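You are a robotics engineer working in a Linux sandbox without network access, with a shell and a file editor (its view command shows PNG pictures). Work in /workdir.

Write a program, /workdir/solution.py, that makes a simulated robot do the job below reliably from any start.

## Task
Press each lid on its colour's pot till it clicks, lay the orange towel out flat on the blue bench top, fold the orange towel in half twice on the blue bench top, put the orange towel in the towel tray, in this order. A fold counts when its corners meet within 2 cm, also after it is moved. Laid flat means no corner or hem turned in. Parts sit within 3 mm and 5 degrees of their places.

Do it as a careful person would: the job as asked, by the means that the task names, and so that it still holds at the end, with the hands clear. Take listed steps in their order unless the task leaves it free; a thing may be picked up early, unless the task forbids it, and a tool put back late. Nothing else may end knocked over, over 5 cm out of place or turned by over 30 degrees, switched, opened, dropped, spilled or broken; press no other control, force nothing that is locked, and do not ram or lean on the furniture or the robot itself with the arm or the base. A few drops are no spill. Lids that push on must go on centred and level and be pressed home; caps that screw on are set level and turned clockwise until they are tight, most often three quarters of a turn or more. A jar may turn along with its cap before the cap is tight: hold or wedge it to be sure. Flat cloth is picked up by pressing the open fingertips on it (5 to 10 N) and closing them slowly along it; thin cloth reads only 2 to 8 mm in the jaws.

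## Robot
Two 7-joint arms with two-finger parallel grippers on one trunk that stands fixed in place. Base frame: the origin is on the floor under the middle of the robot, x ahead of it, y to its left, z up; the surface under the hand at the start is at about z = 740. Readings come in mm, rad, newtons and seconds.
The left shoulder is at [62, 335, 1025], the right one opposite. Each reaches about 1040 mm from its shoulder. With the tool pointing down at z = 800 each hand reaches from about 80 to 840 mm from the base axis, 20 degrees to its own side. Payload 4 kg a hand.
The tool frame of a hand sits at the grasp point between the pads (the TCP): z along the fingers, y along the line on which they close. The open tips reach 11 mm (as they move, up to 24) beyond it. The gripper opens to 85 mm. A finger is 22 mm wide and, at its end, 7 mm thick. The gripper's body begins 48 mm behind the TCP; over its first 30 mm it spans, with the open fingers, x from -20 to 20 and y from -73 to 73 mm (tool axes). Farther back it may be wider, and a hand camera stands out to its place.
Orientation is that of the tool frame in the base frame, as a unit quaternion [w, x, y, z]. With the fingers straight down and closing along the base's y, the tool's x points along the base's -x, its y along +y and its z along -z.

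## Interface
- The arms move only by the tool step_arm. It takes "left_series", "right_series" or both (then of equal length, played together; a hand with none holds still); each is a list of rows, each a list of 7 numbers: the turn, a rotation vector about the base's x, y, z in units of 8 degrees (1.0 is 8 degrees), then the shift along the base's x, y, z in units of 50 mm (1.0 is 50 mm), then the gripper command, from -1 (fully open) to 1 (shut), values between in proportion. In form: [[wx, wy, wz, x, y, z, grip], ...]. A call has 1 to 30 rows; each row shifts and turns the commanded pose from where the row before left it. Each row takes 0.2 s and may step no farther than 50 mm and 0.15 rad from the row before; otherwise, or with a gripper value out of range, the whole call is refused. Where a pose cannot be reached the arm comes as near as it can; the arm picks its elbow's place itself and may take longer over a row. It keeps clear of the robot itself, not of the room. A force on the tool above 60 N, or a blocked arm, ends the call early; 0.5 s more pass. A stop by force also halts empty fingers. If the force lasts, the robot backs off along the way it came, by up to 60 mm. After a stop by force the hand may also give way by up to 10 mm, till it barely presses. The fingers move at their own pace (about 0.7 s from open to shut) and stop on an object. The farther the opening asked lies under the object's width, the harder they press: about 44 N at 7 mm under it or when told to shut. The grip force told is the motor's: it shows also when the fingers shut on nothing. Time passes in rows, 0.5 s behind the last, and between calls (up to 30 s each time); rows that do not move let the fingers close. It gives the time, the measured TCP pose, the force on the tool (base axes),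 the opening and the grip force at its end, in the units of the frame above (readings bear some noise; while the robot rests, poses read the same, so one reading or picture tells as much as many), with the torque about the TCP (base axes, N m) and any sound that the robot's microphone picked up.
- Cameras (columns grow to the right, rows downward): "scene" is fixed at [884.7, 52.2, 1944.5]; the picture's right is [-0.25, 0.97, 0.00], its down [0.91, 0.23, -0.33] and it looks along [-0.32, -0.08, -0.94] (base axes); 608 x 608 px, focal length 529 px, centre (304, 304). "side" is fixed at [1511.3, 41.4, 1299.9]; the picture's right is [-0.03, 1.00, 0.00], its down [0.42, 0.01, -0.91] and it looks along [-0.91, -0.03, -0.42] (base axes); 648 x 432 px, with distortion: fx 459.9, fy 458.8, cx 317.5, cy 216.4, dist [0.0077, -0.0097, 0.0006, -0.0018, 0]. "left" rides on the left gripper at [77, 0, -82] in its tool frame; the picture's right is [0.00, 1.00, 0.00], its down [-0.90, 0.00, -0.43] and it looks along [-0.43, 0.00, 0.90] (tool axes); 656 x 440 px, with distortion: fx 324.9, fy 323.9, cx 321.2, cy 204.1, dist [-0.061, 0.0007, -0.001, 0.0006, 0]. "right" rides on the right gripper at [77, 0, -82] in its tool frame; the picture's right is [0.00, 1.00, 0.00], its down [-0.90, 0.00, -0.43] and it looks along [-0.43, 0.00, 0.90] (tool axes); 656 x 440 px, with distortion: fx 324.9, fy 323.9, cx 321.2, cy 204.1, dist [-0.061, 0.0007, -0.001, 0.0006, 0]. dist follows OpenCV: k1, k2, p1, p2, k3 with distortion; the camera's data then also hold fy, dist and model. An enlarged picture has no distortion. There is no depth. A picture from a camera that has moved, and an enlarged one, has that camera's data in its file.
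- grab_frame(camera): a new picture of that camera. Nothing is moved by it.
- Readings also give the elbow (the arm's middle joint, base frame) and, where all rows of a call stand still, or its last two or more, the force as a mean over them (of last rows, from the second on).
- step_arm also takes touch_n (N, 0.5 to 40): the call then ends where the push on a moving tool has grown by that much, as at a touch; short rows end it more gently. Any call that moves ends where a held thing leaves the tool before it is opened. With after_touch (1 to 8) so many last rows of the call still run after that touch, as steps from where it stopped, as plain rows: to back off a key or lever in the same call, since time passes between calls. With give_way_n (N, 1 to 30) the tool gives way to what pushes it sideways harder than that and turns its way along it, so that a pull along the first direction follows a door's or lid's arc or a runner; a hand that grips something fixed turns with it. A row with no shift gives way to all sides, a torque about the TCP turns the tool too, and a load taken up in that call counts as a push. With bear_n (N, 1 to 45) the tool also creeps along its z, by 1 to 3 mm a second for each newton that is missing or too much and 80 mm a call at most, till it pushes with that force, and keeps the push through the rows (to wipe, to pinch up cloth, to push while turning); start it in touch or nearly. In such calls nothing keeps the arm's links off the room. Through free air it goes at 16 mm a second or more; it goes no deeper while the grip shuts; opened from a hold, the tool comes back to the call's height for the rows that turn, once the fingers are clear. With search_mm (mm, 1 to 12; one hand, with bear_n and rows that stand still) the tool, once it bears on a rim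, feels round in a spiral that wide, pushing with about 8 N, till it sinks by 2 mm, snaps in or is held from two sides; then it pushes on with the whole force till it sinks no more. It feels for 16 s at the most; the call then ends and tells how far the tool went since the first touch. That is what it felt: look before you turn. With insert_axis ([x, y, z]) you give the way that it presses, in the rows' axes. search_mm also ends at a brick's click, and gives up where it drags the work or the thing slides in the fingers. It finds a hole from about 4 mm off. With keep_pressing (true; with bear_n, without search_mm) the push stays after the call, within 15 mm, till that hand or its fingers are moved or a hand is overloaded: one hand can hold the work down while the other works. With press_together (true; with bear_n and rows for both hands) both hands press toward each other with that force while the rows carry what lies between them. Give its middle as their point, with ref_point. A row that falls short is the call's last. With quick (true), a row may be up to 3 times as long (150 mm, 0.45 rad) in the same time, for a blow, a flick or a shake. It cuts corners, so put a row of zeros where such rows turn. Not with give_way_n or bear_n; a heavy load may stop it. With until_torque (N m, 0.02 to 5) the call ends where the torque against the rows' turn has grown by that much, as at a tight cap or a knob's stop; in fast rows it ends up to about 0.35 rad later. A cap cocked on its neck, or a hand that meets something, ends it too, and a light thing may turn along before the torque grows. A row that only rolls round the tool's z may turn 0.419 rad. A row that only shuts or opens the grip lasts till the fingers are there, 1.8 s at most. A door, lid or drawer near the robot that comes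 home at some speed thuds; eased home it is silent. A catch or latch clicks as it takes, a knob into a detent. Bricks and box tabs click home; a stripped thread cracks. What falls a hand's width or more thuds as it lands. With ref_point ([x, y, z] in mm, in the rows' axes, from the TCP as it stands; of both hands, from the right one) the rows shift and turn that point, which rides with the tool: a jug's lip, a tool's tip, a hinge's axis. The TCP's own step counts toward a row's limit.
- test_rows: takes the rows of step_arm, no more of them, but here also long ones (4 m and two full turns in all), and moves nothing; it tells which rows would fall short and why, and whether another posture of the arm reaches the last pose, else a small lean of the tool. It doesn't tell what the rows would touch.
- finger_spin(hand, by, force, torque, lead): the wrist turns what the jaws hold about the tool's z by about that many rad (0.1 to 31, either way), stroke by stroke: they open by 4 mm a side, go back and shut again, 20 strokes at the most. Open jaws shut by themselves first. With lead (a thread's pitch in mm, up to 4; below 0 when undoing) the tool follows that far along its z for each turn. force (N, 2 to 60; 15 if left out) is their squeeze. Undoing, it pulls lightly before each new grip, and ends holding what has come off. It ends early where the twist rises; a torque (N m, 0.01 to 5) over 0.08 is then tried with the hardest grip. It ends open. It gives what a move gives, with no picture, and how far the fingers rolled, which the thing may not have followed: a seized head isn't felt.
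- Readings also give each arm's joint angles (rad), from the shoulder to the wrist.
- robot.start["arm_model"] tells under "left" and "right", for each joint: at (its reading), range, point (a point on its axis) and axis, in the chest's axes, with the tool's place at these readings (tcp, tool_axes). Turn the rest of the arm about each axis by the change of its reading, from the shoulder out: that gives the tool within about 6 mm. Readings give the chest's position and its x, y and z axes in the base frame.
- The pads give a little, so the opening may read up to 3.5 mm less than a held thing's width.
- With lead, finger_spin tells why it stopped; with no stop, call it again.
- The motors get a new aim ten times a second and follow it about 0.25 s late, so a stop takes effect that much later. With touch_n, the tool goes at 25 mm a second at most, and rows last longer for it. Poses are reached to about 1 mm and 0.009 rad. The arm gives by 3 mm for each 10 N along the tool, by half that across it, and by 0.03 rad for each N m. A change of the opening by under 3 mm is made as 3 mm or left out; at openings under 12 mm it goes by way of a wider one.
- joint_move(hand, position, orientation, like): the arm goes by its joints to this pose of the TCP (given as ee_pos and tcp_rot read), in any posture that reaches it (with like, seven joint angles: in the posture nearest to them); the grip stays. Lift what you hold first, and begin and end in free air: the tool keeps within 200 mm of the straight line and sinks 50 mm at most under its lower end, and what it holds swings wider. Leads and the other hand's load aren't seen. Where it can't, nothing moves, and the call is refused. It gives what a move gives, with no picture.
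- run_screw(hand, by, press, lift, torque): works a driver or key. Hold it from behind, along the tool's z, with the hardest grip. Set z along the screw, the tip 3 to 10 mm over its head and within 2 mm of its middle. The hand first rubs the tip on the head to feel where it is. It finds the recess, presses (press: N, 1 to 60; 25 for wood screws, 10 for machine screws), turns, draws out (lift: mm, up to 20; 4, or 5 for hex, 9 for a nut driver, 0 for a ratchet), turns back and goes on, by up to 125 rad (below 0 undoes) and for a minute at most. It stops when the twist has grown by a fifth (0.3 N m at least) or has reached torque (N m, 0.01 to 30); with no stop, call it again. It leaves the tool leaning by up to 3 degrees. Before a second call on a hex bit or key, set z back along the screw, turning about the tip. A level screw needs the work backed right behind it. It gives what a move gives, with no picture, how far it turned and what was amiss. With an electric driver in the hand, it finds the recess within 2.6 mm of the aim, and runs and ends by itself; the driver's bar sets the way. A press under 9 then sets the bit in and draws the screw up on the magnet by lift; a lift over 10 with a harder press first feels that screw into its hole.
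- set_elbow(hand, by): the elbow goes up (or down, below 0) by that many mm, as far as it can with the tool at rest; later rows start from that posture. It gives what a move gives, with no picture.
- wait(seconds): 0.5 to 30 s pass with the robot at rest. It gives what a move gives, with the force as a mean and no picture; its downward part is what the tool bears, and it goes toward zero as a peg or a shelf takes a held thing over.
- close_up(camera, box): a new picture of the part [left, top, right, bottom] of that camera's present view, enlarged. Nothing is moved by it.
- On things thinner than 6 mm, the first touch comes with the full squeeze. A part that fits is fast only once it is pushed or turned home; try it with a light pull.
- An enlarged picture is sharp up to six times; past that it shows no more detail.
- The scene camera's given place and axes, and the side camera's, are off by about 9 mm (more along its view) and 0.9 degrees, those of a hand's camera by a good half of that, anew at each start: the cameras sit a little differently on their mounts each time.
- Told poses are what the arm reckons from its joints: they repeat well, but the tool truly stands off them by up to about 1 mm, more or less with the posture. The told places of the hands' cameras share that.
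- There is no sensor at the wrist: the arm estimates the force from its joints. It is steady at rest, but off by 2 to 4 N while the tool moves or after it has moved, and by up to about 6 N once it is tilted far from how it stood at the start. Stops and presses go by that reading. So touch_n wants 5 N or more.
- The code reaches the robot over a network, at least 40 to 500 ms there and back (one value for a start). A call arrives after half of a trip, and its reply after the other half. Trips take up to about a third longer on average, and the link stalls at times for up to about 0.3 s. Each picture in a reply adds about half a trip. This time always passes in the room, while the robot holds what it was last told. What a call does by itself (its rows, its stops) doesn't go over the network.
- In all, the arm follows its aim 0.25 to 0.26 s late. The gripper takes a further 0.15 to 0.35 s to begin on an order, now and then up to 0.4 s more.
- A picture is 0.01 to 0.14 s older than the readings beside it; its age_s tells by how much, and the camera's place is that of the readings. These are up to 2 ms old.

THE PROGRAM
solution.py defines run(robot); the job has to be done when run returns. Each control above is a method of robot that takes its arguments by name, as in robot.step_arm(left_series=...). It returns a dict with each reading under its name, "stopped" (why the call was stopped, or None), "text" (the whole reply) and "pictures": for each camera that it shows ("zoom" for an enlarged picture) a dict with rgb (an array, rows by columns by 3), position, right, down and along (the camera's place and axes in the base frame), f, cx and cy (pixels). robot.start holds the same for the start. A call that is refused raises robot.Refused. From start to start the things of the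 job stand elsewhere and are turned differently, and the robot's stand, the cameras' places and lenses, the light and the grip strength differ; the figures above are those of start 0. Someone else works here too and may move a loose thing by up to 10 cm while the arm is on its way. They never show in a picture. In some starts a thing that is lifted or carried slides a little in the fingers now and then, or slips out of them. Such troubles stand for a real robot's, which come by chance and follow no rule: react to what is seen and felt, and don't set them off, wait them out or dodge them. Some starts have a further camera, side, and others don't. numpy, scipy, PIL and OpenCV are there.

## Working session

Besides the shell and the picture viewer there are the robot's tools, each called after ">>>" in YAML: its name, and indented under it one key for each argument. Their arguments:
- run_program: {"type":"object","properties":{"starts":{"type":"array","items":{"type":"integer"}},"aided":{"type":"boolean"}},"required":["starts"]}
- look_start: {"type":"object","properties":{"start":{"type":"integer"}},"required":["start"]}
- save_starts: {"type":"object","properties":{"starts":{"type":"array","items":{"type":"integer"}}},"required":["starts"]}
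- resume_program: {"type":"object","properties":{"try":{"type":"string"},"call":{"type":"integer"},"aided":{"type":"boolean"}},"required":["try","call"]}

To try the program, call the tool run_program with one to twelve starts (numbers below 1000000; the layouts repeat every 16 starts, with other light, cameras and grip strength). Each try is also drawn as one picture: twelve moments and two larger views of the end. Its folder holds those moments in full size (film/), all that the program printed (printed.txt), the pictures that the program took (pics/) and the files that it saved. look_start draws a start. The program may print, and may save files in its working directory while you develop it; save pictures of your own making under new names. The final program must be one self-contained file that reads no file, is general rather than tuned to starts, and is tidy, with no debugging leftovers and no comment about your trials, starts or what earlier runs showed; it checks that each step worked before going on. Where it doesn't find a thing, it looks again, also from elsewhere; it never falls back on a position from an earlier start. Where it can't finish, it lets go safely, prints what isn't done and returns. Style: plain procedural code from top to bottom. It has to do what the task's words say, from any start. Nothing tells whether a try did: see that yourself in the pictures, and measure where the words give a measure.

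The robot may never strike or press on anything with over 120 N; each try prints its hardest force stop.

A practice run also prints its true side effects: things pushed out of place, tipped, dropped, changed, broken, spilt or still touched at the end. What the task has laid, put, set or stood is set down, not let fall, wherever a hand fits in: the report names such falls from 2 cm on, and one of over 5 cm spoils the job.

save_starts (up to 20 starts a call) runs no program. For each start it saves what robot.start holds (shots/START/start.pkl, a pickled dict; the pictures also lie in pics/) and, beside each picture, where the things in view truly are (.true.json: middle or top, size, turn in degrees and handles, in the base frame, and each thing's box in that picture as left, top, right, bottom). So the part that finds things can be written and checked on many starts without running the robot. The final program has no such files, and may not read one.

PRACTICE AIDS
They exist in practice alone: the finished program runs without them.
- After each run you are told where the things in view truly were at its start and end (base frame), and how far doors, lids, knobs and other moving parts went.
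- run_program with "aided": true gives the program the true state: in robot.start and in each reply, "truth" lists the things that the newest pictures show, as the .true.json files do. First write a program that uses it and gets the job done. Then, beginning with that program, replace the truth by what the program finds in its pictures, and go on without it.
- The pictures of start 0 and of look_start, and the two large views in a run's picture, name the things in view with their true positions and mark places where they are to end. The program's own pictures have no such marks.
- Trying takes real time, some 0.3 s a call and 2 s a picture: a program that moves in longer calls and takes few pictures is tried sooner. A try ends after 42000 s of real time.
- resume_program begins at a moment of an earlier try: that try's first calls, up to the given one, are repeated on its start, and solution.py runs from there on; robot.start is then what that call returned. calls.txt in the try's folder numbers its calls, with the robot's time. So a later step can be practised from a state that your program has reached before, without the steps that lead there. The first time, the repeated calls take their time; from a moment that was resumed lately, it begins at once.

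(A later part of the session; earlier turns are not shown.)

```bash
cd /workdir && cat dev/release.py | head -50; python3 dev/release.py '108*' '112*' | cut -c1-260 | head -150
```

```text
import sys,glob,numpy as np
sys.path.insert(0,'/workdir/dev')
from fold2stat import calls,f
for run in sorted(sum((glob.glob('/workdir/runs/'+g) for g in sys.argv[1:]),[])):
    C=calls(run)
    for i,c in enumerate(C):
        if any(n=='STAGE flat' for n in c['notes']): top=set(np.argsort(c['tw'][:,0])[:2])
        if any(n=='STAGE fold1' for n in c['notes']):
            o=c['tw']; R=set(np.argsort(o[:,1])[:2]); T=(R&top).pop(); B=(R-top).pop(); t=(top-R).pop(); b=({0,1,2,3}-R-top).pop()
            seq=[]
            for d in C[i+1:]:
                N=' '.join(d['notes'])
                if 'LOST' in N and 'STAGE fold2' not in N: break
                if 'REPORT station' in N or 'REPORT hanging' in N or 'REPORT released' in N or 'REPORT after press' in N or 'REPORT pressed' in N: seq.append((d['n'],N.split('REPORT ')[1].split()[0],d['tw'],d['P']))
                if 'STAGE fold2' in N:
                    k=[j for j,s in enumerate(seq) if s[1]=='hanging'][-1]; p=seq[k+3][3]['r'][0]*[1,1,0]
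                    print(run[-12:])
                    for n,tag,o,P in seq[k:]: print(f"   {n} {tag:9s} T {f(o[T]-p)} B {f(o[B]-p)} b {f(o[b]-p)} t {f(o[t]-p)}  b-t {f(o[b]-o[t])} R {f(P['r'][0]-p)} L {f(P['l'][0]-p)} {P['l'][1]}")
                    break
108_start144
   263 hanging   T ( -2 -107 291) B (  2 -108 286) b ( -1 -83  23) t ( -7 -80  26)  b-t (  6  -3  -3) R (  1 -106 308) L (167 -142 282) 2.8
   265 station   T ( -1 103 182) B (  1 103 176) b ( -0 -32   2) t ( -6 -23   1)  b-t (  6  -9   1) R (  6 104 198) L (177  62 166) 2.8
   269 station   T ( -3  61  93) B ( -1  61  87) b ( -0 -32   2) t ( -6 -23   1)  b-t (  6  -9   1) R (  3  63 109) L (179  40  85) 2.8
   273 station   T ( -6  -3  20) B ( -3  -2  14) b ( -1 -36   4) t ( -5 -28   1)  b-t (  4  -8   3) R (  0   0  35) L (179  -4  33) 2.8
   275 released  T ( -8  -3  19) B ( -4  -2  12) b ( -8 -40   3) t (-12 -31   1)  b-t (  4  -9   2) R (  0   0  35) L (215  -2  93) 30.4
   276 released  T (-13 -33   6) B ( -8 -34   4) b ( -7 -42   1) t (-13 -33   1)  b-t (  6  -9   0) R ( -0 -19  74) L (215  -2  93) 30.4
   277 pressed   T (-13 -37   4) B ( -7 -38   3) b ( -7 -42   1) t (-12 -33   1)  b-t (  5  -9   0) R ( -0 -34  30) L (215  -2  93) 30.4
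   278 after     T (-13 -37   4) B ( -7 -38   3) b ( -7 -42   1) t (-13 -33   1)  b-t (  6  -9   0) R (  1 -33  74) L (215  -2  93) 30.4
108_start145
   300 hanging   T (  5 -99 287) B (  9 -100 282) b (  1 -102  20) t ( -6 -103  22)  b-t (  7   1  -2) R ( 11 -99 308) L (184 -143 278) 1.9
   302 station   T (  6 112 177) B (  9 111 171) b ( -5 -32   5) t (-11 -24   1)  b-t (  6  -8   4) R ( 14 111 197) L (187  64 166) 1.9
   306 station   T ( -2  62  88) B (  1  62  82) b ( -5 -32   5) t (-11 -24   1)  b-t (  6  -8   4) R (  6  63 108) L (181  25  86) 1.9
   310 station   T ( -8  -2  15) B ( -4  -2   9) b ( -9 -38   5) t (-15 -30   1)  b-t (  6  -8   4) R (  0   0  36) L (179 -18  33) 1.9
   312 released  T ( -8  -2  14) B ( -4  -2   8) b ( -9 -38   5) t (-15 -30   1)  b-t (  6  -8   4) R (  0   0  36) L (215 -19  93) 30.4
   313 released  T (-13 -27   8) B ( -9 -27   4) b ( -8 -42   2) t (-14 -34   1)  b-t (  6  -8   1) R ( -1 -19  76) L (215 -19  93) 30.4
   314 pressed   T (-12 -35   5) B ( -9 -34   4) b ( -8 -43   2) t (-14 -34   1)  b-t (  6  -9   1) R ( -1 -33  31) L (215 -19  93) 30.4
   315 after     T (-12 -35   4) B ( -9 -34   3) b ( -8 -42   1) t (-14 -34   1)  b-t (  6  -8   0) R ( -1 -33  76) L (215 -19  93) 30.4
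108_start146
   308 hanging   T (  3 -101 313) B (  5 -103 282) b ( -5 -115  24) t ( -3 -104  23)  b-t ( -2 -11   1) R (  8 -103 309) L (186 -148 279) 2.3
   310 station   T (  7 109 203) B (  5 108 172) b ( -8 -32   9) t (-10 -30   1)  b-t (  2  -2   8) R ( 12 107 197) L (190  60 166) 2.3
   314 station   T (  2  61 114) B (  1  59  83) b ( -8 -32   9) t (-10 -30   1)  b-t (  2  -2   8) R (  7  59 108) L (187  17  86) 2.3
   318 station   T ( -5   1  40) B ( -6  -0   9) b ( -9 -35   9) t (-11 -33   1)  b-t (  2  -2   8) R (  0   0  35) L (183 -24  33) 2.3
   320 released  T ( -5   1  40) B ( -6  -0   9) b ( -9 -35   9) t (-10 -33   1)  b-t (  1  -2   8) R (  0   0  35) L (218 -26  94) 30.4
   321 released  T (  1  -6  38) B ( -7 -13   5) b ( -9 -36   6) t (-11 -33   1)  b-t (  2  -3   5) R ( -1 -20  74) L (218 -26  94) 30.4
   322 pressed   T ( -2 -15  19) B ( -7 -10   3) b ( -9 -36   3) t (-11 -32   1)  b-t (  2  -4   2) R ( -2 -33  31) L (218 -26  94) 30.4
   323 after     T (  3 -10  30) B ( -7 -12   5) b ( -9 -36   5) t (-11 -33   1)  b-t (  2  -3   4) R ( -2 -34  74) L (218 -26  94) 30.4
108_start149
   265 hanging   T ( -5 -101 287) B (  1 -102 284) b ( -9 -82  31) t ( -9 -80  30)  b-t (  0  -2   1) R ( -2 -100 310) L (168 -142 281) 2.4
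   267 station   T ( -6 111 175) B ( -1 110 172) b ( -4 -33   6) t ( -7 -23   2)  b-t (  3 -10   4) R (  2 110 197) L (176  63 166) 2.4
   271 station   T ( -7  60  86) B ( -2  60  82) b ( -4 -32   6) t ( -7 -22   2)  b-t (  3 -10   4) R (  1  60 107) L (178  38  85) 2.4
   275 station   T ( -8  -1  13) B ( -3  -1   9) b ( -8 -35   6) t (-11 -24   2)  b-t (  3 -11   4) R (  0   0  34) L (178  -4  34) 2.4
   277 released  T ( -8  -1  13) B ( -3  -1   9) b ( -8 -35   6) t (-11 -24   2)  b-t (  3 -11   4) R (  0   0  34) L (214  -3  93) 30.4
   278 released  T ( -6 -27   8) B ( -2 -28   6) b ( -8 -36   5) t (-11 -25   2)  b-t (  3 -11   3) R (  1 -20  75) L (214  -3  93) 30.4
   279 pressed   T ( -6 -33   6) B ( -2 -31   4) b ( -8 -36   2) t (-11 -25   1)  b-t (  3 -11   1) R (  2 -34  30) L (214  -3  93) 30.4
   280 after     T ( -6 -32   7) B ( -2 -31   5) b ( -8 -36   4) t (-11 -26   1)  b-t (  3 -10   3) R (  2 -33  76) L (214  -3  93) 30.4
108_start150
   349 hanging   T ( 15 -116 297) B (169 -230  79) b (159 -135   8) t ( -1 -99  27)  b-t (160 -36 -19) R ( 21 -114 308) L (198 -156 280) 2.3
   351 station   T ( 18  95 186) B (235 -52  10) b (173 -65   2) t ( -9 -31   1)  b-t (182 -34   1) R ( 26  96 196) L (204  49 167) 2.3
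   355 station   T (  2  59  97) B (234 -50  12) b (173 -65   2) t ( -9 -31   1)  b-t (182 -34   1) R ( 10  60 108) L (189  13  86) 2.3
   359 station   T ( -7  -2  25) B (232 -55  12) b (173 -65   2) t (-10 -39   1)  b-t (183 -26   1) R (  0   0  35) L (182 -26  33) 2.3
   361 released  T ( -8  -2  25) B (233 -54  12) b (174 -65   2) t (-11 -39   1)  b-t (185 -26   1) R (  0   0  35) L (219 -29  94) 30.4
   362 released  T (-12 -31   2) B (233 -54  12) b (174 -65   3) t (-10 -42   1)  b-t (184 -23   2) R ( -1 -19  75) L (219 -29  94) 30.4
   363 pressed   T (-12 -32   2) B (233 -54  12) b (174 -65   3) t (-10 -42   1)  b-t (184 -23   2) R ( -2 -33  30) L (219 -29  94) 30.4
   364 after     T (-12 -31   2) B (233 -54  12) b (174 -65   3) t (-10 -42   1)  b-t (184 -23   2) R ( -2 -33  76) L (219 -29  94) 30.4
108_start151
   318 hanging   T ( 12 -94 303) B ( 10 -96 285) b ( 17 -94  20) t (  7 -89  34)  b-t ( 10  -5 -14) R (  6 -93 309) L (182 -135 280) 2.3
   320 station   T ( 14 116 190) B (  8 116 173) b ( -5 -33   9) t ( -6 -12   5)  b-t (  1 -21   4) R ( 11 117 197) L (190  72 166) 2.3
   324 station   T ( 10  62 101) B (  5  62  84) b ( -4 -32  10) t ( -6 -12   6)  b-t (  2 -20   4) R (  6  63 108) L (190  32  86) 2.3
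   328 station   T (  4   0  28) B ( -1  -2  11) b ( -7 -33   7) t ( -8 -13   3)  b-t (  1 -20   4) R (  0   0  35) L (186  -9  34) 2.3
   330 released  T (  5   0  28) B ( -1  -1  11) b ( -7 -33   7) t ( -8 -13   3)  b-t (  1 -20   4) R (  0   0  35) L (222  -7  93) 30.0
   331 released  T ( -4 -20  23) B ( -0 -23   4) b ( -8 -36   2) t ( -9 -16   1)  b-t (  1 -20   1) R (  0 -19  74) L (222  -7  93) 30.0
   332 pressed   T ( -4 -25   6) B (  2 -33   3) b ( -8 -36   1) t ( -9 -16   1)  b-t (  1 -20   0) R (  1 -33  30) L (222  -7  93) 30.0
   333 after     T ( -5 -24  13) B (  1 -32   4) b ( -8 -36   3) t ( -9 -16   2)  b-t (  1 -20   1) R (  0 -33  74) L (222  -7  93) 30.0
108_start152
   342 hanging   T ( -3 -117 298) B (205 -229  71) b ( 85 -124   1) t ( -4 -136  25)  b-t ( 89  12 -24) R (  1 -114 308) L (171 -155 280) 2.2
   344 station   T (  1  93 188) B (248 -31   1) b ( 99 -110  12) t ( -6 -33   8)  b-t (105 -77   4) R (  8  96 198) L (178  46 167) 2.2
   348 station   T ( -4  57  99) B (245 -30   1) b (100 -107   8) t ( -7 -33   8)  b-t (107 -74   0) R (  3  61 108) L (179  36  86) 2.2
   352 station   T ( -7  -4  25) B (245 -42   1) b ( 94 -104   3) t ( -9 -35   6)  b-t (103 -69  -3) R (  0   0  34) L (176  -6  33) 2.2
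   354 released  T ( -6  -4  25) B (267 -40   1) b (112 -102  15) t ( 12 -48   6)  b-t (100 -54   9) R (  0   0  34) L (212  -4  92) 29.9
   355 released  T ( -8 -30   1) B (267 -40   1) b (112 -102  15) t ( 13 -49   4)  b-t ( 99 -53  11) R (  1 -19  74) L (212  -4  92) 29.9
   356 pressed   T ( -8 -31   1) B (267 -40   1) b (112 -102  15) t ( 12 -49   4)  b-t (100 -53  11) R (  2 -33  31) L (212  -4  92) 29.9
   357 after     T ( -8 -31   1) B (267 -40   1) b (112 -102  15) t ( 12 -49   4)  b-t (100 -53  11) R (  2 -32  74) L (212  -4  92) 29.9
108_start153
   257 hanging   T ( -6 -108 286) B ( -3 -108 283) b (-11 -104  27) t ( -4 -100  28)  b-t ( -7  -4  -1) R ( -6 -105 308) L (162 -146 282) 2.9
   259 station   T ( -5 104 176) B ( -4 103 173) b ( -2 -38   4) t ( -9 -19   1)  b-t (  7 -19   3) R (  0 105 198) L (174  59 166) 2.9
   263 station   T ( -9  58  88) B ( -8  58  84) b ( -2 -36   5) t ( -9 -18   2)  b-t (  7 -18   3) R ( -4  60 109) L (176  48  85) 2.9
   267 station   T ( -5  -3  15) B ( -4  -3  12) b ( -2 -40   4) t (-10 -22   2)  b-t (  8 -18   2) R (  0   0  36) L (181   9  33) 2.9
   269 released  T ( -6  -4  14) B ( -5  -3  11) b ( -5 -44   4) t (-12 -28   4)  b-t (  7 -16   0) R (  0   0  36) L (217  13  93) 29.5
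   270 released  T ( -7 -28   7) B ( -7 -28   5) b ( -5 -47   2) t (-13 -30   1)  b-t (  8 -17   1) R (  1 -20  74) L (217  13  93) 29.5
   271 pressed   T ( -6 -34   3) B ( -7 -32   3) b ( -4 -48   1) t (-13 -31   1)  b-t (  9 -17   0) R (  3 -33  30) L (217  13  93) 29.5
   272 after     T ( -6 -34   4) B ( -7 -32   4) b ( -4 -48   2) t (-13 -31   1)  b-t (  9 -17   1) R (  3 -34  74) L (217  13  93) 29.5
108_start154
   267 hanging   T (  4 -106 286) B (  8 -107 282) b ( -6 -124  29) t ( -8 -120  30)  b-t (  1  -4  -1) R (  5 -104 308) L (175 -151 280) 2.4
   269 station   T (  4 104 177) B (  6 103 172) b ( -8 -34   6) t (-10 -25   3)  b-t (  3  -9   3) R ( 11 104 198) L (182  50 167) 2.4
   273 station   T ( -0  59  87) B (  2  58  82) b ( -8 -34   6) t (-10 -25   3)  b-t (  3  -9   3) R (  7  60 108) L (182  16  85) 2.4
   277 station   T ( -6  -2  14) B ( -4  -2   9) b (-10 -36   4) t (-14 -27   1)  b-t (  3  -9   3) R (  0   0  35) L (177 -29  33) 2.4
   279 released  T ( -6  -2  14) B ( -4  -2   9) b (-10 -36   4) t (-14 -27   1)  b-t (  3  -9   3) R (  0   0  35) L (213 -31  93) 30.0
   280 released  T (-10 -25   5) B ( -8 -23   4) b (-10 -39   3) t (-14 -30   1)  b-t (  3  -9   2) R ( -1 -20  75) L (213 -31  93) 30.0
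   281 pressed   T (-12 -35   5) B ( -8 -32   3) b (-10 -39   1) t (-14 -30   1)  b-t (  4  -9   0) R ( -2 -33  32) L (213 -31  93) 30.0
   282 after     T (-10 -34   4) B ( -8 -31   4) b (-10 -39   1) t (-14 -30   1)  b-t (  3  -9   0) R ( -2 -34  75) L (213 -31  93) 30.0
108_start155
   303 hanging   T ( -3 -97 283) B (  8 -98 293) b (-19 -129  27) t (-24 -106  51)  b-t (  5 -23 -24) R ( -1 -95 308) L (175 -138 282) 2.4
   305 station   T ( -4 116 173) B (  8 114 180) b (-11 -35   1) t (-23   2   5)  b-t ( 12 -37  -4) R (  4 115 197) L (184  67 165) 2.4
   309 station   T ( -4  61  83) B (  8  61  90) b (-11 -34   1) t (-23   2   5)  b-t ( 12 -36  -4) R (  4  61 108) L (188  28  87) 2.4
   313 station   T ( -8  -1  10) B (  4  -0  17) b (-11 -37   1) t (-23  -1   3)  b-t ( 12 -36  -2) R (  0   0  35) L (185 -14  33) 2.4
   315 released  T ( -8  -1  10) B (  5  -0  17) b (-11 -37   1) t (-23  -1   3)  b-t ( 12 -36  -2) R (  0   0  35) L (221 -14  93) 30.4
   316 released  T ( -9 -23   5) B (  6 -20  11) b (-11 -39   1) t (-23  -3   4)  b-t ( 12 -36  -3) R (  0 -18  75) L (221 -14  93) 30.4
   317 pressed   T (-11 -33   3) B (  4 -23   3) b (-11 -40   1) t (-23  -3   4)  b-t ( 12 -37  -3) R ( -0 -33  31) L (221 -14  93) 30.4
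   318 after     T (-10 -29   3) B (  5 -23   7) b (-11 -39   1) t (-23  -3   4)  b-t ( 12 -36  -3) R ( -1 -33  76) L (221 -14  93) 30.4
112_start138
   280 hanging   T (-30 -120 286) B (-26 -120 282) b (-22 -124  26) t (-26 -110  24)  b-t (  3 -14   2) R (-30 -116 308) L (137 -162 282) 2.9
   282 station   T (-28  94 177) B (-28  94 173) b ( -6 -40   3) t ( -8 -34   3)  b-t (  3  -6   0) R (-24  96 199) L (149  43 166) 2.9
   286 station   T (-12  56  86) B (-10  56  81) b ( -6 -32   3) t ( -8 -26   3)  b-t (  2  -6   0) R ( -7  59 107) L (172  43  85) 2.3
   290 station   T ( -4  -2  13) B (  0  -4   9) b (-10 -28   4) t (-12 -22   2)  b-t (  3  -7   2) R (  0   0  35) L (180 -10  33) 2.3
   292 released  T ( -4  -2  14) B (  0  -2   9) b (-10 -28   4) t (-14 -22   2)  b-t (  3  -7   2) R (  0   0  35) L (216  -9  92) 29.6
   293 released  T (  2 -22   7) B (  2 -22   6) b (-10 -28   3) t (-14 -22   3)  b-t (  3  -7   0) R (  0 -18  75) L (216  -9  92) 29.6
   294 pressed   T (  2 -34   4) B (  4 -32   3) b (-10 -28   3) t (-14 -22   3)  b-t (  3  -7   0) R (  2 -33  31) L (216  -9  92) 29.6
   295 after     T (  2 -32   4) B (  4 -32   3) b (-10 -28   2) t (-14 -22   2)  b-t (  3  -7   0) R (  1 -32  75) L (216  -9  92) 29.6
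112_start139
   319 hanging   T ( -2 -94 284) B (  1 -95 281) b ( -2 -101  28) t ( -9 -73  28)  b-t (  7 -28   0) R (  1 -92 309) L (171 -134 281) 2.4
   321 station   T ( -4 118 174) B ( -1 117 171) b ( -1 -24   1) t ( -8 -14   1)  b-t (  7 -10   0) R (  5 118 198) L (179  72 165) 2.4
   325 station   T ( -7  66  85) B ( -5  66  81) b ( -1 -24   1) t ( -8 -13   1)  b-t (  7 -11   0) R (  1  67 108) L (179  44  86) 2.4
   329 station   T ( -8  -3  12) B ( -5  -2   8) b ( -1 -29   1) t ( -8 -17   1)  b-t (  7 -12   0) R (  0   0  35) L (178  -3  33) 2.4
   331 released  T ( -8  -2  12) B ( -5  -2   8) b ( 11 -38   1) t (  3 -26   1)  b-t (  8 -12   0) R (  0   0  35) L (214  -1  93) 29.6
   332 released  T ( -6 -24   8) B ( -4 -22   1) b ( 11 -40   1) t (  3 -28   1)  b-t (  8 -12   0) R (  1 -19  75) L (214  -1  93) 29.6
   333 pressed   T ( -7 -29   2) B ( -5 -32   1) b ( 11 -41   1) t (  3 -28   1)  b-t (  8 -13   0) R (  2 -33  31) L (214  -1  93) 29.6
   334 after     T ( -7 -28   3) B ( -4 -30   1) b ( 11 -40   1) t (  3 -28   1)  b-t (  8 -12   0) R (  2 -32  75) L (214  -1  93) 29.6
112_start140
   301 hanging   T ( -1 -107 289) B (  4 -109 284) b ( -6 -115  27) t ( -3 -104  32)  b-t ( -3 -11  -5) R (  1 -106 308) L (170 -148 281) 2.3
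   303 station   T ( -1 104 180) B (  2 103 173) b ( -3 -28   1) t ( -9 -16   1)  b-t (  6 -12   0) R (  6 104 198) L (179  54 165) 2.3
   307 station   T ( -2  64  89) B (  0  63  82) b ( -3 -27   1) t ( -9 -15   1)  b-t (  6 -12   0) R (  5  65 107) L (180  30  86) 2.3
   311 station   T ( -7  -2  18) B ( -4  -2  11) b ( -3 -35   2) t ( -9 -23   1)  b-t (  6 -12   1) R (  0   0  36) L (178 -19  33) 2.3
   313 released  T ( -7  -1  18) B ( -4  -2  11) b ( 12 -38   2) t (  0 -25   1)  b-t ( 12 -13   1) R (  0   0  36) L (213 -19  92) 30.4
   314 released  T ( -5 -29   7) B ( -1 -30   1) b ( 11 -39   1) t (  0 -27   1)  b-t ( 11 -12   0) R ( -0 -19  76) L (213 -19  92) 30.4
   315 pressed   T ( -5 -33   3) B ( -1 -36   1) b ( 11 -39   1) t (  0 -27   1)  b-t ( 11 -12   0) R ( -0 -33  31) L (213 -19  92) 30.4
   316 after     T ( -5 -32   3) B ( -1 -35   1) b ( 11 -39   1) t (  0 -27   1)  b-t ( 11 -12   0) R (  0 -33  76) L (213 -19  92) 30.4
112_start141
   307 hanging   T ( -1 -111 287) B (  4 -112 283) b (  0 -132  32) t (-13 -118  35)  b-t ( 13 -14  -3) R (  1 -109 308) L (162 -155 281) 2.8
   309 station   T ( -1 100 179) B (  2 100 174) b (  5 -26  22) t (-19  -7   2)  b-t ( 24 -19  20) R (  4 101 199) L (174  47 168) 2.8
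   313 station   T ( -1  66  89) B (  2  66  84) b (  6 -25  24) t (-19  -6   2)  b-t ( 25 -19  22) R (  3  67 109) L (180  34  87) 2.3
   317 station   T ( -3  -2  16) B (  0  -1  11) b (  4 -28  22) t (-17  -8   2)  b-t ( 21 -20  20) R (  0   0  36) L (179 -10  34) 2.3
   319 released  T ( -4  -2  16) B ( -1  -1  11) b (  2 -29  20) t (-17  -8   2)  b-t ( 19 -21  18) R (  0   0  36) L (216  -7  92) 30.4
   320 released  T ( -6 -29  16) B ( -3 -17   4) b ( -2 -38   8) t (-17 -13   1)  b-t ( 15 -25   7) R (  0 -18  75) L (216  -7  92) 30.4
   321 pressed   T ( -2 -32   4) B ( -3 -16   3) b ( -3 -37   3) t (-17 -13   1)  b-t ( 14 -24   2) R (  0 -33  32) L (216  -7  92) 30.4
   322 after     T ( -5 -32   9) B ( -4 -17   4) b ( -2 -38   8) t (-17 -13   1)  b-t ( 15 -25   7) R (  1 -32  76) L (216  -7  92) 30.4
112_start143
   295 hanging   T (-11 -106 284) B (-14 -105 280) b (-17 -115  23) t (-27 -123  35)  b-t ( 10   8 -12) R (-10 -104 308) L (156 -146 282) 3.2
   297 station   T (-12 104 176) B (-16 106 174) b ( -6 -34   1) t (-28  -8   3)  b-t ( 22 -26  -2) R ( -5 104 198) L (166  61 164) 3.2
   301 station   T (-12  61  87) B (-16  62  85) b ( -4 -27   1) t (-28  -2   2)  b-t ( 24 -25  -1) R ( -5  62 109) L (173  49  86) 3.2
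   305 station   T ( -6  -2  13) B (-10  -2  11) b ( -5 -30   1) t (-28  -4   2)  b-t ( 23 -26  -1) R (  0   0  35) L (180   4  32) 3.2
   307 released  T ( -7  -2  12) B (-12  -2  10) b ( -3 -32   1) t (-27  -5   2)  b-t ( 24 -27  -1) R (  0   0  35) L (216   9  92) 30.1
   308 released  T ( -9 -25   9) B (-10 -16   1) b ( -2 -34   1) t (-27  -7   2)  b-t ( 25 -27  -1) R (  1 -20  75) L (216   9  92) 30.1
   309 pressed   T ( -5 -31   2) B (-11 -26   1) b ( -2 -36   1) t (-27  -7   2)  b-t ( 25 -29  -1) R (  2 -33  31) L (216   9  92) 30.1
   310 after     T ( -7 -29   3) B (-10 -25   1) b ( -2 -35   1) t (-27  -7   2)  b-t ( 25 -28  -1) R (  2 -34  75) L (216   9  92) 30.1
112_start144
   276 hanging   T (-20 -103 289) B (-15 -105 283) b (-11 -97  20) t (-19 -98  25)  b-t (  8   1  -5) R (-17 -102 308) L (150 -140 282) 2.5
   278 station   T (-19 108 180) B (-16 107 173) b (  2 -29   1) t ( -5 -19   1)  b-t (  7 -10   0) R (-11 108 198) L (161  64 166) 2.5
   282 station   T (-14  65  92) B (-10  65  85) b (  1 -26   2) t ( -6 -17   1)  b-t (  7  -9   1) R ( -6  66 110) L (172  65  84) 2.5
   286 station   T ( -7  -3  17) B ( -3  -2  10) b (  1 -38   2) t ( -6 -30   2)  b-t (  7  -8   0) R (  0   0  34) L (178  21  33) 2.5
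   288 released  T ( -8  -3  16) B ( -4  -3   9) b (  0 -40   2) t ( -7 -32   1)  b-t (  7  -8   1) R (  0   0  34) L (214  27  93) 30.4
   289 released  T ( -6 -28  15) B ( -7 -22   5) b (  1 -41   1) t ( -6 -33   1)  b-t (  7  -8   0) R (  3 -18  74) L (214  27  93) 30.4
   290 pressed   T ( -4 -35   6) B ( -5 -35   4) b (  1 -42   2) t ( -7 -33   1)  b-t (  8  -9   1) R (  6 -32  30) L (214  27  93) 30.4
   291 after     T ( -4 -33   5) B ( -6 -34   2) b (  1 -42   1) t ( -7 -33   1)  b-t (  8  -9   0) R (  5 -32  74) L (214  27  93) 30.4
112_start146
   285 hanging   T (  2 -82 302) B ( 10 -84 286) b ( -4 -90   6) t ( -2 -75  60)  b-t ( -2 -15 -54) R (  6 -82 309) L (174 -128 280) 2.0
   287 station   T (  5 128 191) B ( 11 126 175) b ( -8 -30   1) t ( 28 100   1)  b-t (-36 -130   0) R (  9 127 198) L (179  80 166) 2.0
   291 station   T ( -1  69 100) B (  6  68  84) b ( -8 -30   1) t ( 28 101   2)  b-t (-36 -131  -1) R (  3  68 107) L (180  41  85) 2.0
   295 station   T ( -4  -0  28) B (  3  -1  12) b (-10 -41   1) t ( 27  90   1)  b-t (-37 -131   0) R (  0   0  35) L (178  -6  33) 2.0
   297 released  T ( -4  -0  28) B (  3  -0  12) b (-10 -41   1) t ( 27  90   1)  b-t (-37 -131   0) R (  0   0  35) L (214  -4  93) 30.1
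```

```bash
cd /workdir && for d in runs/108* runs/112*; do echo -n "$d: "; grep -m1 "STAGE fold1" $d/printed.txt | cut -c1-60 | tr '\n' ' '; echo; done; ls runs | tail -30
```

```text
runs/108_start144: 
runs/108_start145: 
runs/108_start146: 
runs/108_start147: 
runs/108_start148: 
runs/108_start149: 
runs/108_start150: 
runs/108_start151: 
runs/108_start152: 
runs/108_start153: 
runs/108_start154: 
runs/108_start155: 
runs/112_start138: 
runs/112_start139: 
runs/112_start140: 
runs/112_start141: 
runs/112_start143: 
runs/112_start144: 
runs/112_start146: 
runs/112_start150: 
runs/112_start151: 
runs/112_start152: 
runs/112_start153: 
runs/112_start155: 
105_start140
106_start140
107_start140
108_start144
108_start145
108_start146
108_start147
108_start148
108_start149
108_start150
108_start151
108_start152
108_start153
108_start154
108_start155
109_start144
110_start145
111_start140
112_start138
112_start139
112_start140
112_start141
112_start143
112_start144
112_start146
112_start150
112_start151
112_start152
112_start153
112_start155
```

```bash
cd /workdir && python3 dev/release.py '112*' | cut -c1-170 | grep -E "start|hanging|after" | tail -30; python3 dev/fold2stat.py '112*' | cut -c1-250 | head -90
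```

```text
112_start139
   319 hanging   T ( -2 -94 284) B (  1 -95 281) b ( -2 -101  28) t ( -9 -73  28)  b-t (  7 -28   0) R (  1 -92 309) L (171 -134 281) 2.4
   334 after     T ( -7 -28   3) B ( -4 -30   1) b ( 11 -40   1) t (  3 -28   1)  b-t (  8 -12   0) R (  2 -32  75) L (214  -1  93) 29.6
112_start140
   301 hanging   T ( -1 -107 289) B (  4 -109 284) b ( -6 -115  27) t ( -3 -104  32)  b-t ( -3 -11  -5) R (  1 -106 308) L (170 -148 281) 2.3
   316 after     T ( -5 -32   3) B ( -1 -35   1) b ( 11 -39   1) t (  0 -27   1)  b-t ( 11 -12   0) R (  0 -33  76) L (213 -19  92) 30.4
112_start141
   307 hanging   T ( -1 -111 287) B (  4 -112 283) b (  0 -132  32) t (-13 -118  35)  b-t ( 13 -14  -3) R (  1 -109 308) L (162 -155 281) 2.8
   322 after     T ( -5 -32   9) B ( -4 -17   4) b ( -2 -38   8) t (-17 -13   1)  b-t ( 15 -25   7) R (  1 -32  76) L (216  -7  92) 30.4
112_start143
   295 hanging   T (-11 -106 284) B (-14 -105 280) b (-17 -115  23) t (-27 -123  35)  b-t ( 10   8 -12) R (-10 -104 308) L (156 -146 282) 3.2
   310 after     T ( -7 -29   3) B (-10 -25   1) b ( -2 -35   1) t (-27  -7   2)  b-t ( 25 -28  -1) R (  2 -34  75) L (216   9  92) 30.1
112_start144
   276 hanging   T (-20 -103 289) B (-15 -105 283) b (-11 -97  20) t (-19 -98  25)  b-t (  8   1  -5) R (-17 -102 308) L (150 -140 282) 2.5
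   291 after     T ( -4 -33   5) B ( -6 -34   2) b (  1 -42   1) t ( -7 -33   1)  b-t (  8  -9   0) R (  5 -32  74) L (214  27  93) 30.4
112_start146
   285 hanging   T (  2 -82 302) B ( 10 -84 286) b ( -4 -90   6) t ( -2 -75  60)  b-t ( -2 -15 -54) R (  6 -82 309) L (174 -128 280) 2.0
   300 after     T ( -8 -31   6) B ( -5 -18  10) b (-10 -41   1) t ( 27  90   1)  b-t (-37 -131   0) R (  2 -32  76) L (214  -4  93) 30.1
112_start151
   286 hanging   T ( 10 -94 304) B (  1 -94 280) b (  3 -88  21) t (  3 -82  22)  b-t (  0  -5  -1) R (  4 -92 307) L (168 -138 281) 2.3
   301 after     T ( -4 -32  18) B ( -5 -38   3) b ( -5 -40   1) t (-12 -20   1)  b-t (  7 -19   0) R (  0 -33  76) L (216  -6  93) 30.4
112_start152
   270 hanging   T (-11 -108 287) B ( -5 -109 287) b (-26 -102  36) t (-16 -96  33)  b-t (-10  -6   3) R (-10 -106 309) L (157 -147 282) 2.5
   285 after     T ( -2 -36   3) B (  3 -32   3) b ( -5 -39   1) t (-14 -18   1)  b-t (  9 -21   0) R (  2 -33  76) L (214  -0  93) 30.2
112_start153
   320 hanging   T (  5 -107 286) B ( 10 -108 282) b ( -0 -124  25) t (  2 -113  41)  b-t ( -2 -11 -16) R (  6 -105 308) L (182 -150 281) 1.9
   335 after     T ( -7 -33   6) B ( -0 -16   4) b ( -5 -42   1) t (-18 -10   1)  b-t ( 13 -32   0) R (  1 -32  76) L (224 -16  92) 30.5
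112_start155
   343 hanging   T (-25 -93 288) B (-29 -92 283) b ( -1 -122  20) t (-10 -65  21)  b-t (  9 -57  -1) R (-21 -91 309) L (149 -133 281) 2.4
   358 after     T ( -3 -35   4) B (-11 -36   2) b ( -4 -51   1) t (-16 -23   1)  b-t ( 12 -28   0) R (  6 -31  77) L (211  22  93) 30.4
138@262 B-T (  2  -4  -1) b-t (  2   0  -1)
   274 eased w 4.7 T (-10   0 -20) B ( -8   1 -26)
   280 hang  w 4.4 T (  1  -4 -22) B (  4  -4 -26) b-t (  3 -14   2)
   290 down  w 4.4 T ( -4  -2 -22) B (  0  -4 -26) b (-10 -28 -31) t (-12 -22 -33)
   299 end         T (  2 -32 -31) B (  4 -32 -32) b (-10 -28 -33) t (-14 -22 -33) MOST 21
139@299 B-T (  4  -4   0) b-t (  2  -4  -1)
   313 eased w 5.2 T (-13   0 -21) B (-11   1 -25)
   319 hang  w 5.2 T ( -3  -2 -25) B (  0  -3 -28) b-t (  7 -28   0)
   329 down  w 5.2 T ( -8  -3 -23) B ( -5  -2 -27) b ( -1 -29 -34) t ( -8 -17 -34)
   338 end         T ( -7 -28 -32) B ( -4 -30 -34) b ( 11 -40 -34) t (  3 -28 -34) MOST 22
140@283 B-T (  2  -2  -1) b-t (  2  -3  -3)
   295 eased w 4.9 T (-11   1 -16) B ( -9   2 -24)
   301 hang  w 4.9 T ( -2  -1 -19) B (  3  -3 -24) b-t ( -3 -11  -5)
   311 down  w 4.9 T ( -7  -2 -18) B ( -4  -2 -26) b ( -3 -35 -34) t ( -9 -23 -36)
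   320 end         T ( -5 -32 -34) B ( -1 -35 -36) b ( 11 -39 -36) t (  0 -27 -36) MOST 18
141@287 B-T (  2   1  -3) b-t (  3   0  -1)
   301 eased w 4.8 T (-13   0 -20) B ( -9   1 -25)
   307 hang  w 4.8 T ( -2  -2 -20) B (  3  -3 -24) b-t ( 13 -14  -3)
   317 down  w 4.8 T ( -3  -2 -20) B (  0  -1 -25) b (  4 -28 -14) t (-17  -8 -34)
   326 end         T ( -5 -32 -27) B ( -4 -17 -32) b ( -2 -38 -28) t (-17 -13 -35) MOST 30
143@241 B-T (  3   1  -4) b-t (  3  -2  -1)
   255 eased w 5.9 T (-10   1 -21) B ( -9   2 -25)
   272 eased w 3.2 T (-11   1 -21) B ( -8   1 -32)
   289 eased w 4.9 T (-12   1 -22) B (-16   2 -23)
   295 hang  w 4.9 T ( -1  -2 -24) B ( -4  -1 -28) b-t ( 10   8 -12)
   305 down  w 4.3 T ( -6  -2 -22) B (-10  -2 -24) b ( -5 -30 -34) t (-28  -4 -33)
   314 end         T ( -7 -29 -32) B (-10 -25 -34) b ( -2 -35 -34) t (-27  -7 -33) MOST 38
144@258 B-T (  6  -1  -2) b-t (  2  -2  -1)
   270 eased w 4.3 T (-11   0 -16) B ( -9   1 -24)
   276 hang  w 4.3 T ( -3  -1 -19) B (  2  -3 -25) b-t (  8   1  -5)
   286 down  w 4.3 T ( -7  -3 -18) B ( -3  -2 -24) b (  1 -38 -32) t ( -6 -30 -32)
   295 end         T ( -4 -33 -30) B ( -6 -34 -32) b (  1 -42 -34) t ( -7 -33 -34) MOST 12
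146@267 B-T (  4   4  -7) b-t (  1   2  -2)
   279 eased w 2.3 T ( -6   0  -6) B ( -2   2 -24)
   285 hang  w 2.3 T ( -4   0  -7) B (  4  -2 -23) b-t ( -2 -15 -54)
   295 down  w 2.3 T ( -4  -0  -7) B (  3  -1 -23) b (-10 -41 -34) t ( 27  90 -34)
   304 end         T ( -8 -31 -29) B ( -5 -18 -25) b (-10 -41 -34) t ( 27  90 -34) MOST 136
151@269 B-T ( -3  -5  -9) b-t (  2  -2  -2)
   280 eased w 5.3 T (  3  -1  -6) B (-12   1 -24)
   286 hang  w 5.0 T (  6  -3  -3) B ( -2  -2 -27) b-t (  0  -5  -1)
   296 down  w 5.0 T (  9  -0  -6) B ( -6  -2 -26) b ( -4 -36 -33) t (-10 -16 -35)
   305 end         T ( -4 -32 -18) B ( -5 -38 -33) b ( -5 -40 -35) t (-12 -20 -35) MOST 22
152@253 B-T (  5   3  -1) b-t (  8  -2  -1)
   264 eased w 3.2 T (-11   1 -20) B ( -6   1 -22)
   270 hang  w 3.2 T ( -0  -2 -22) B (  6  -3 -22) b-t (-10  -6   3)
   280 down  w 3.2 T ( -6  -3 -21) B ( -1  -2 -23) b ( -6 -37 -33) t (-14 -16 -35)
   289 end         T ( -2 -36 -33) B (  3 -32 -33) b ( -5 -39 -35) t (-14 -18 -35) MOST 23
153@302 B-T (  2  10   0) b-t ( 10  10   0)
   314 eased w 4.1 T (-10   1 -19) B ( -8   2 -25)
   320 hang  w 4.1 T ( -1  -2 -22) B (  4  -3 -26) b-t ( -2 -11 -16)
   330 down  w 4.1 T ( -7  -1 -20) B ( -3  -1 -26) b ( -8 -37 -34) t (-19  -4 -34)
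   339 end         T ( -7 -33 -29) B ( -0 -16 -31) b ( -5 -42 -34) t (-18 -10 -34) MOST 35
155@306 B-T (  2  -5  -1) b-t (  4  -5  -1)
   320 eased w 10.8 T (-11  -5  -4) B (-19 -28 -55)
   337 eased w 5.2 T (-13   0 -18) B (-19   0 -20)
   343 hang  w 5.2 T ( -4  -2 -21) B ( -8  -1 -26) b-t (  9 -57  -1)
   353 down  w 5.2 T ( -7  -4 -19) B (-12  -5 -23) b ( -1 -47 -35) t (-13 -19 -35)
   362 end         T ( -3 -35 -32) B (-11 -36 -34) b ( -4 -51 -35) t (-16 -23 -35) MOST 30
```

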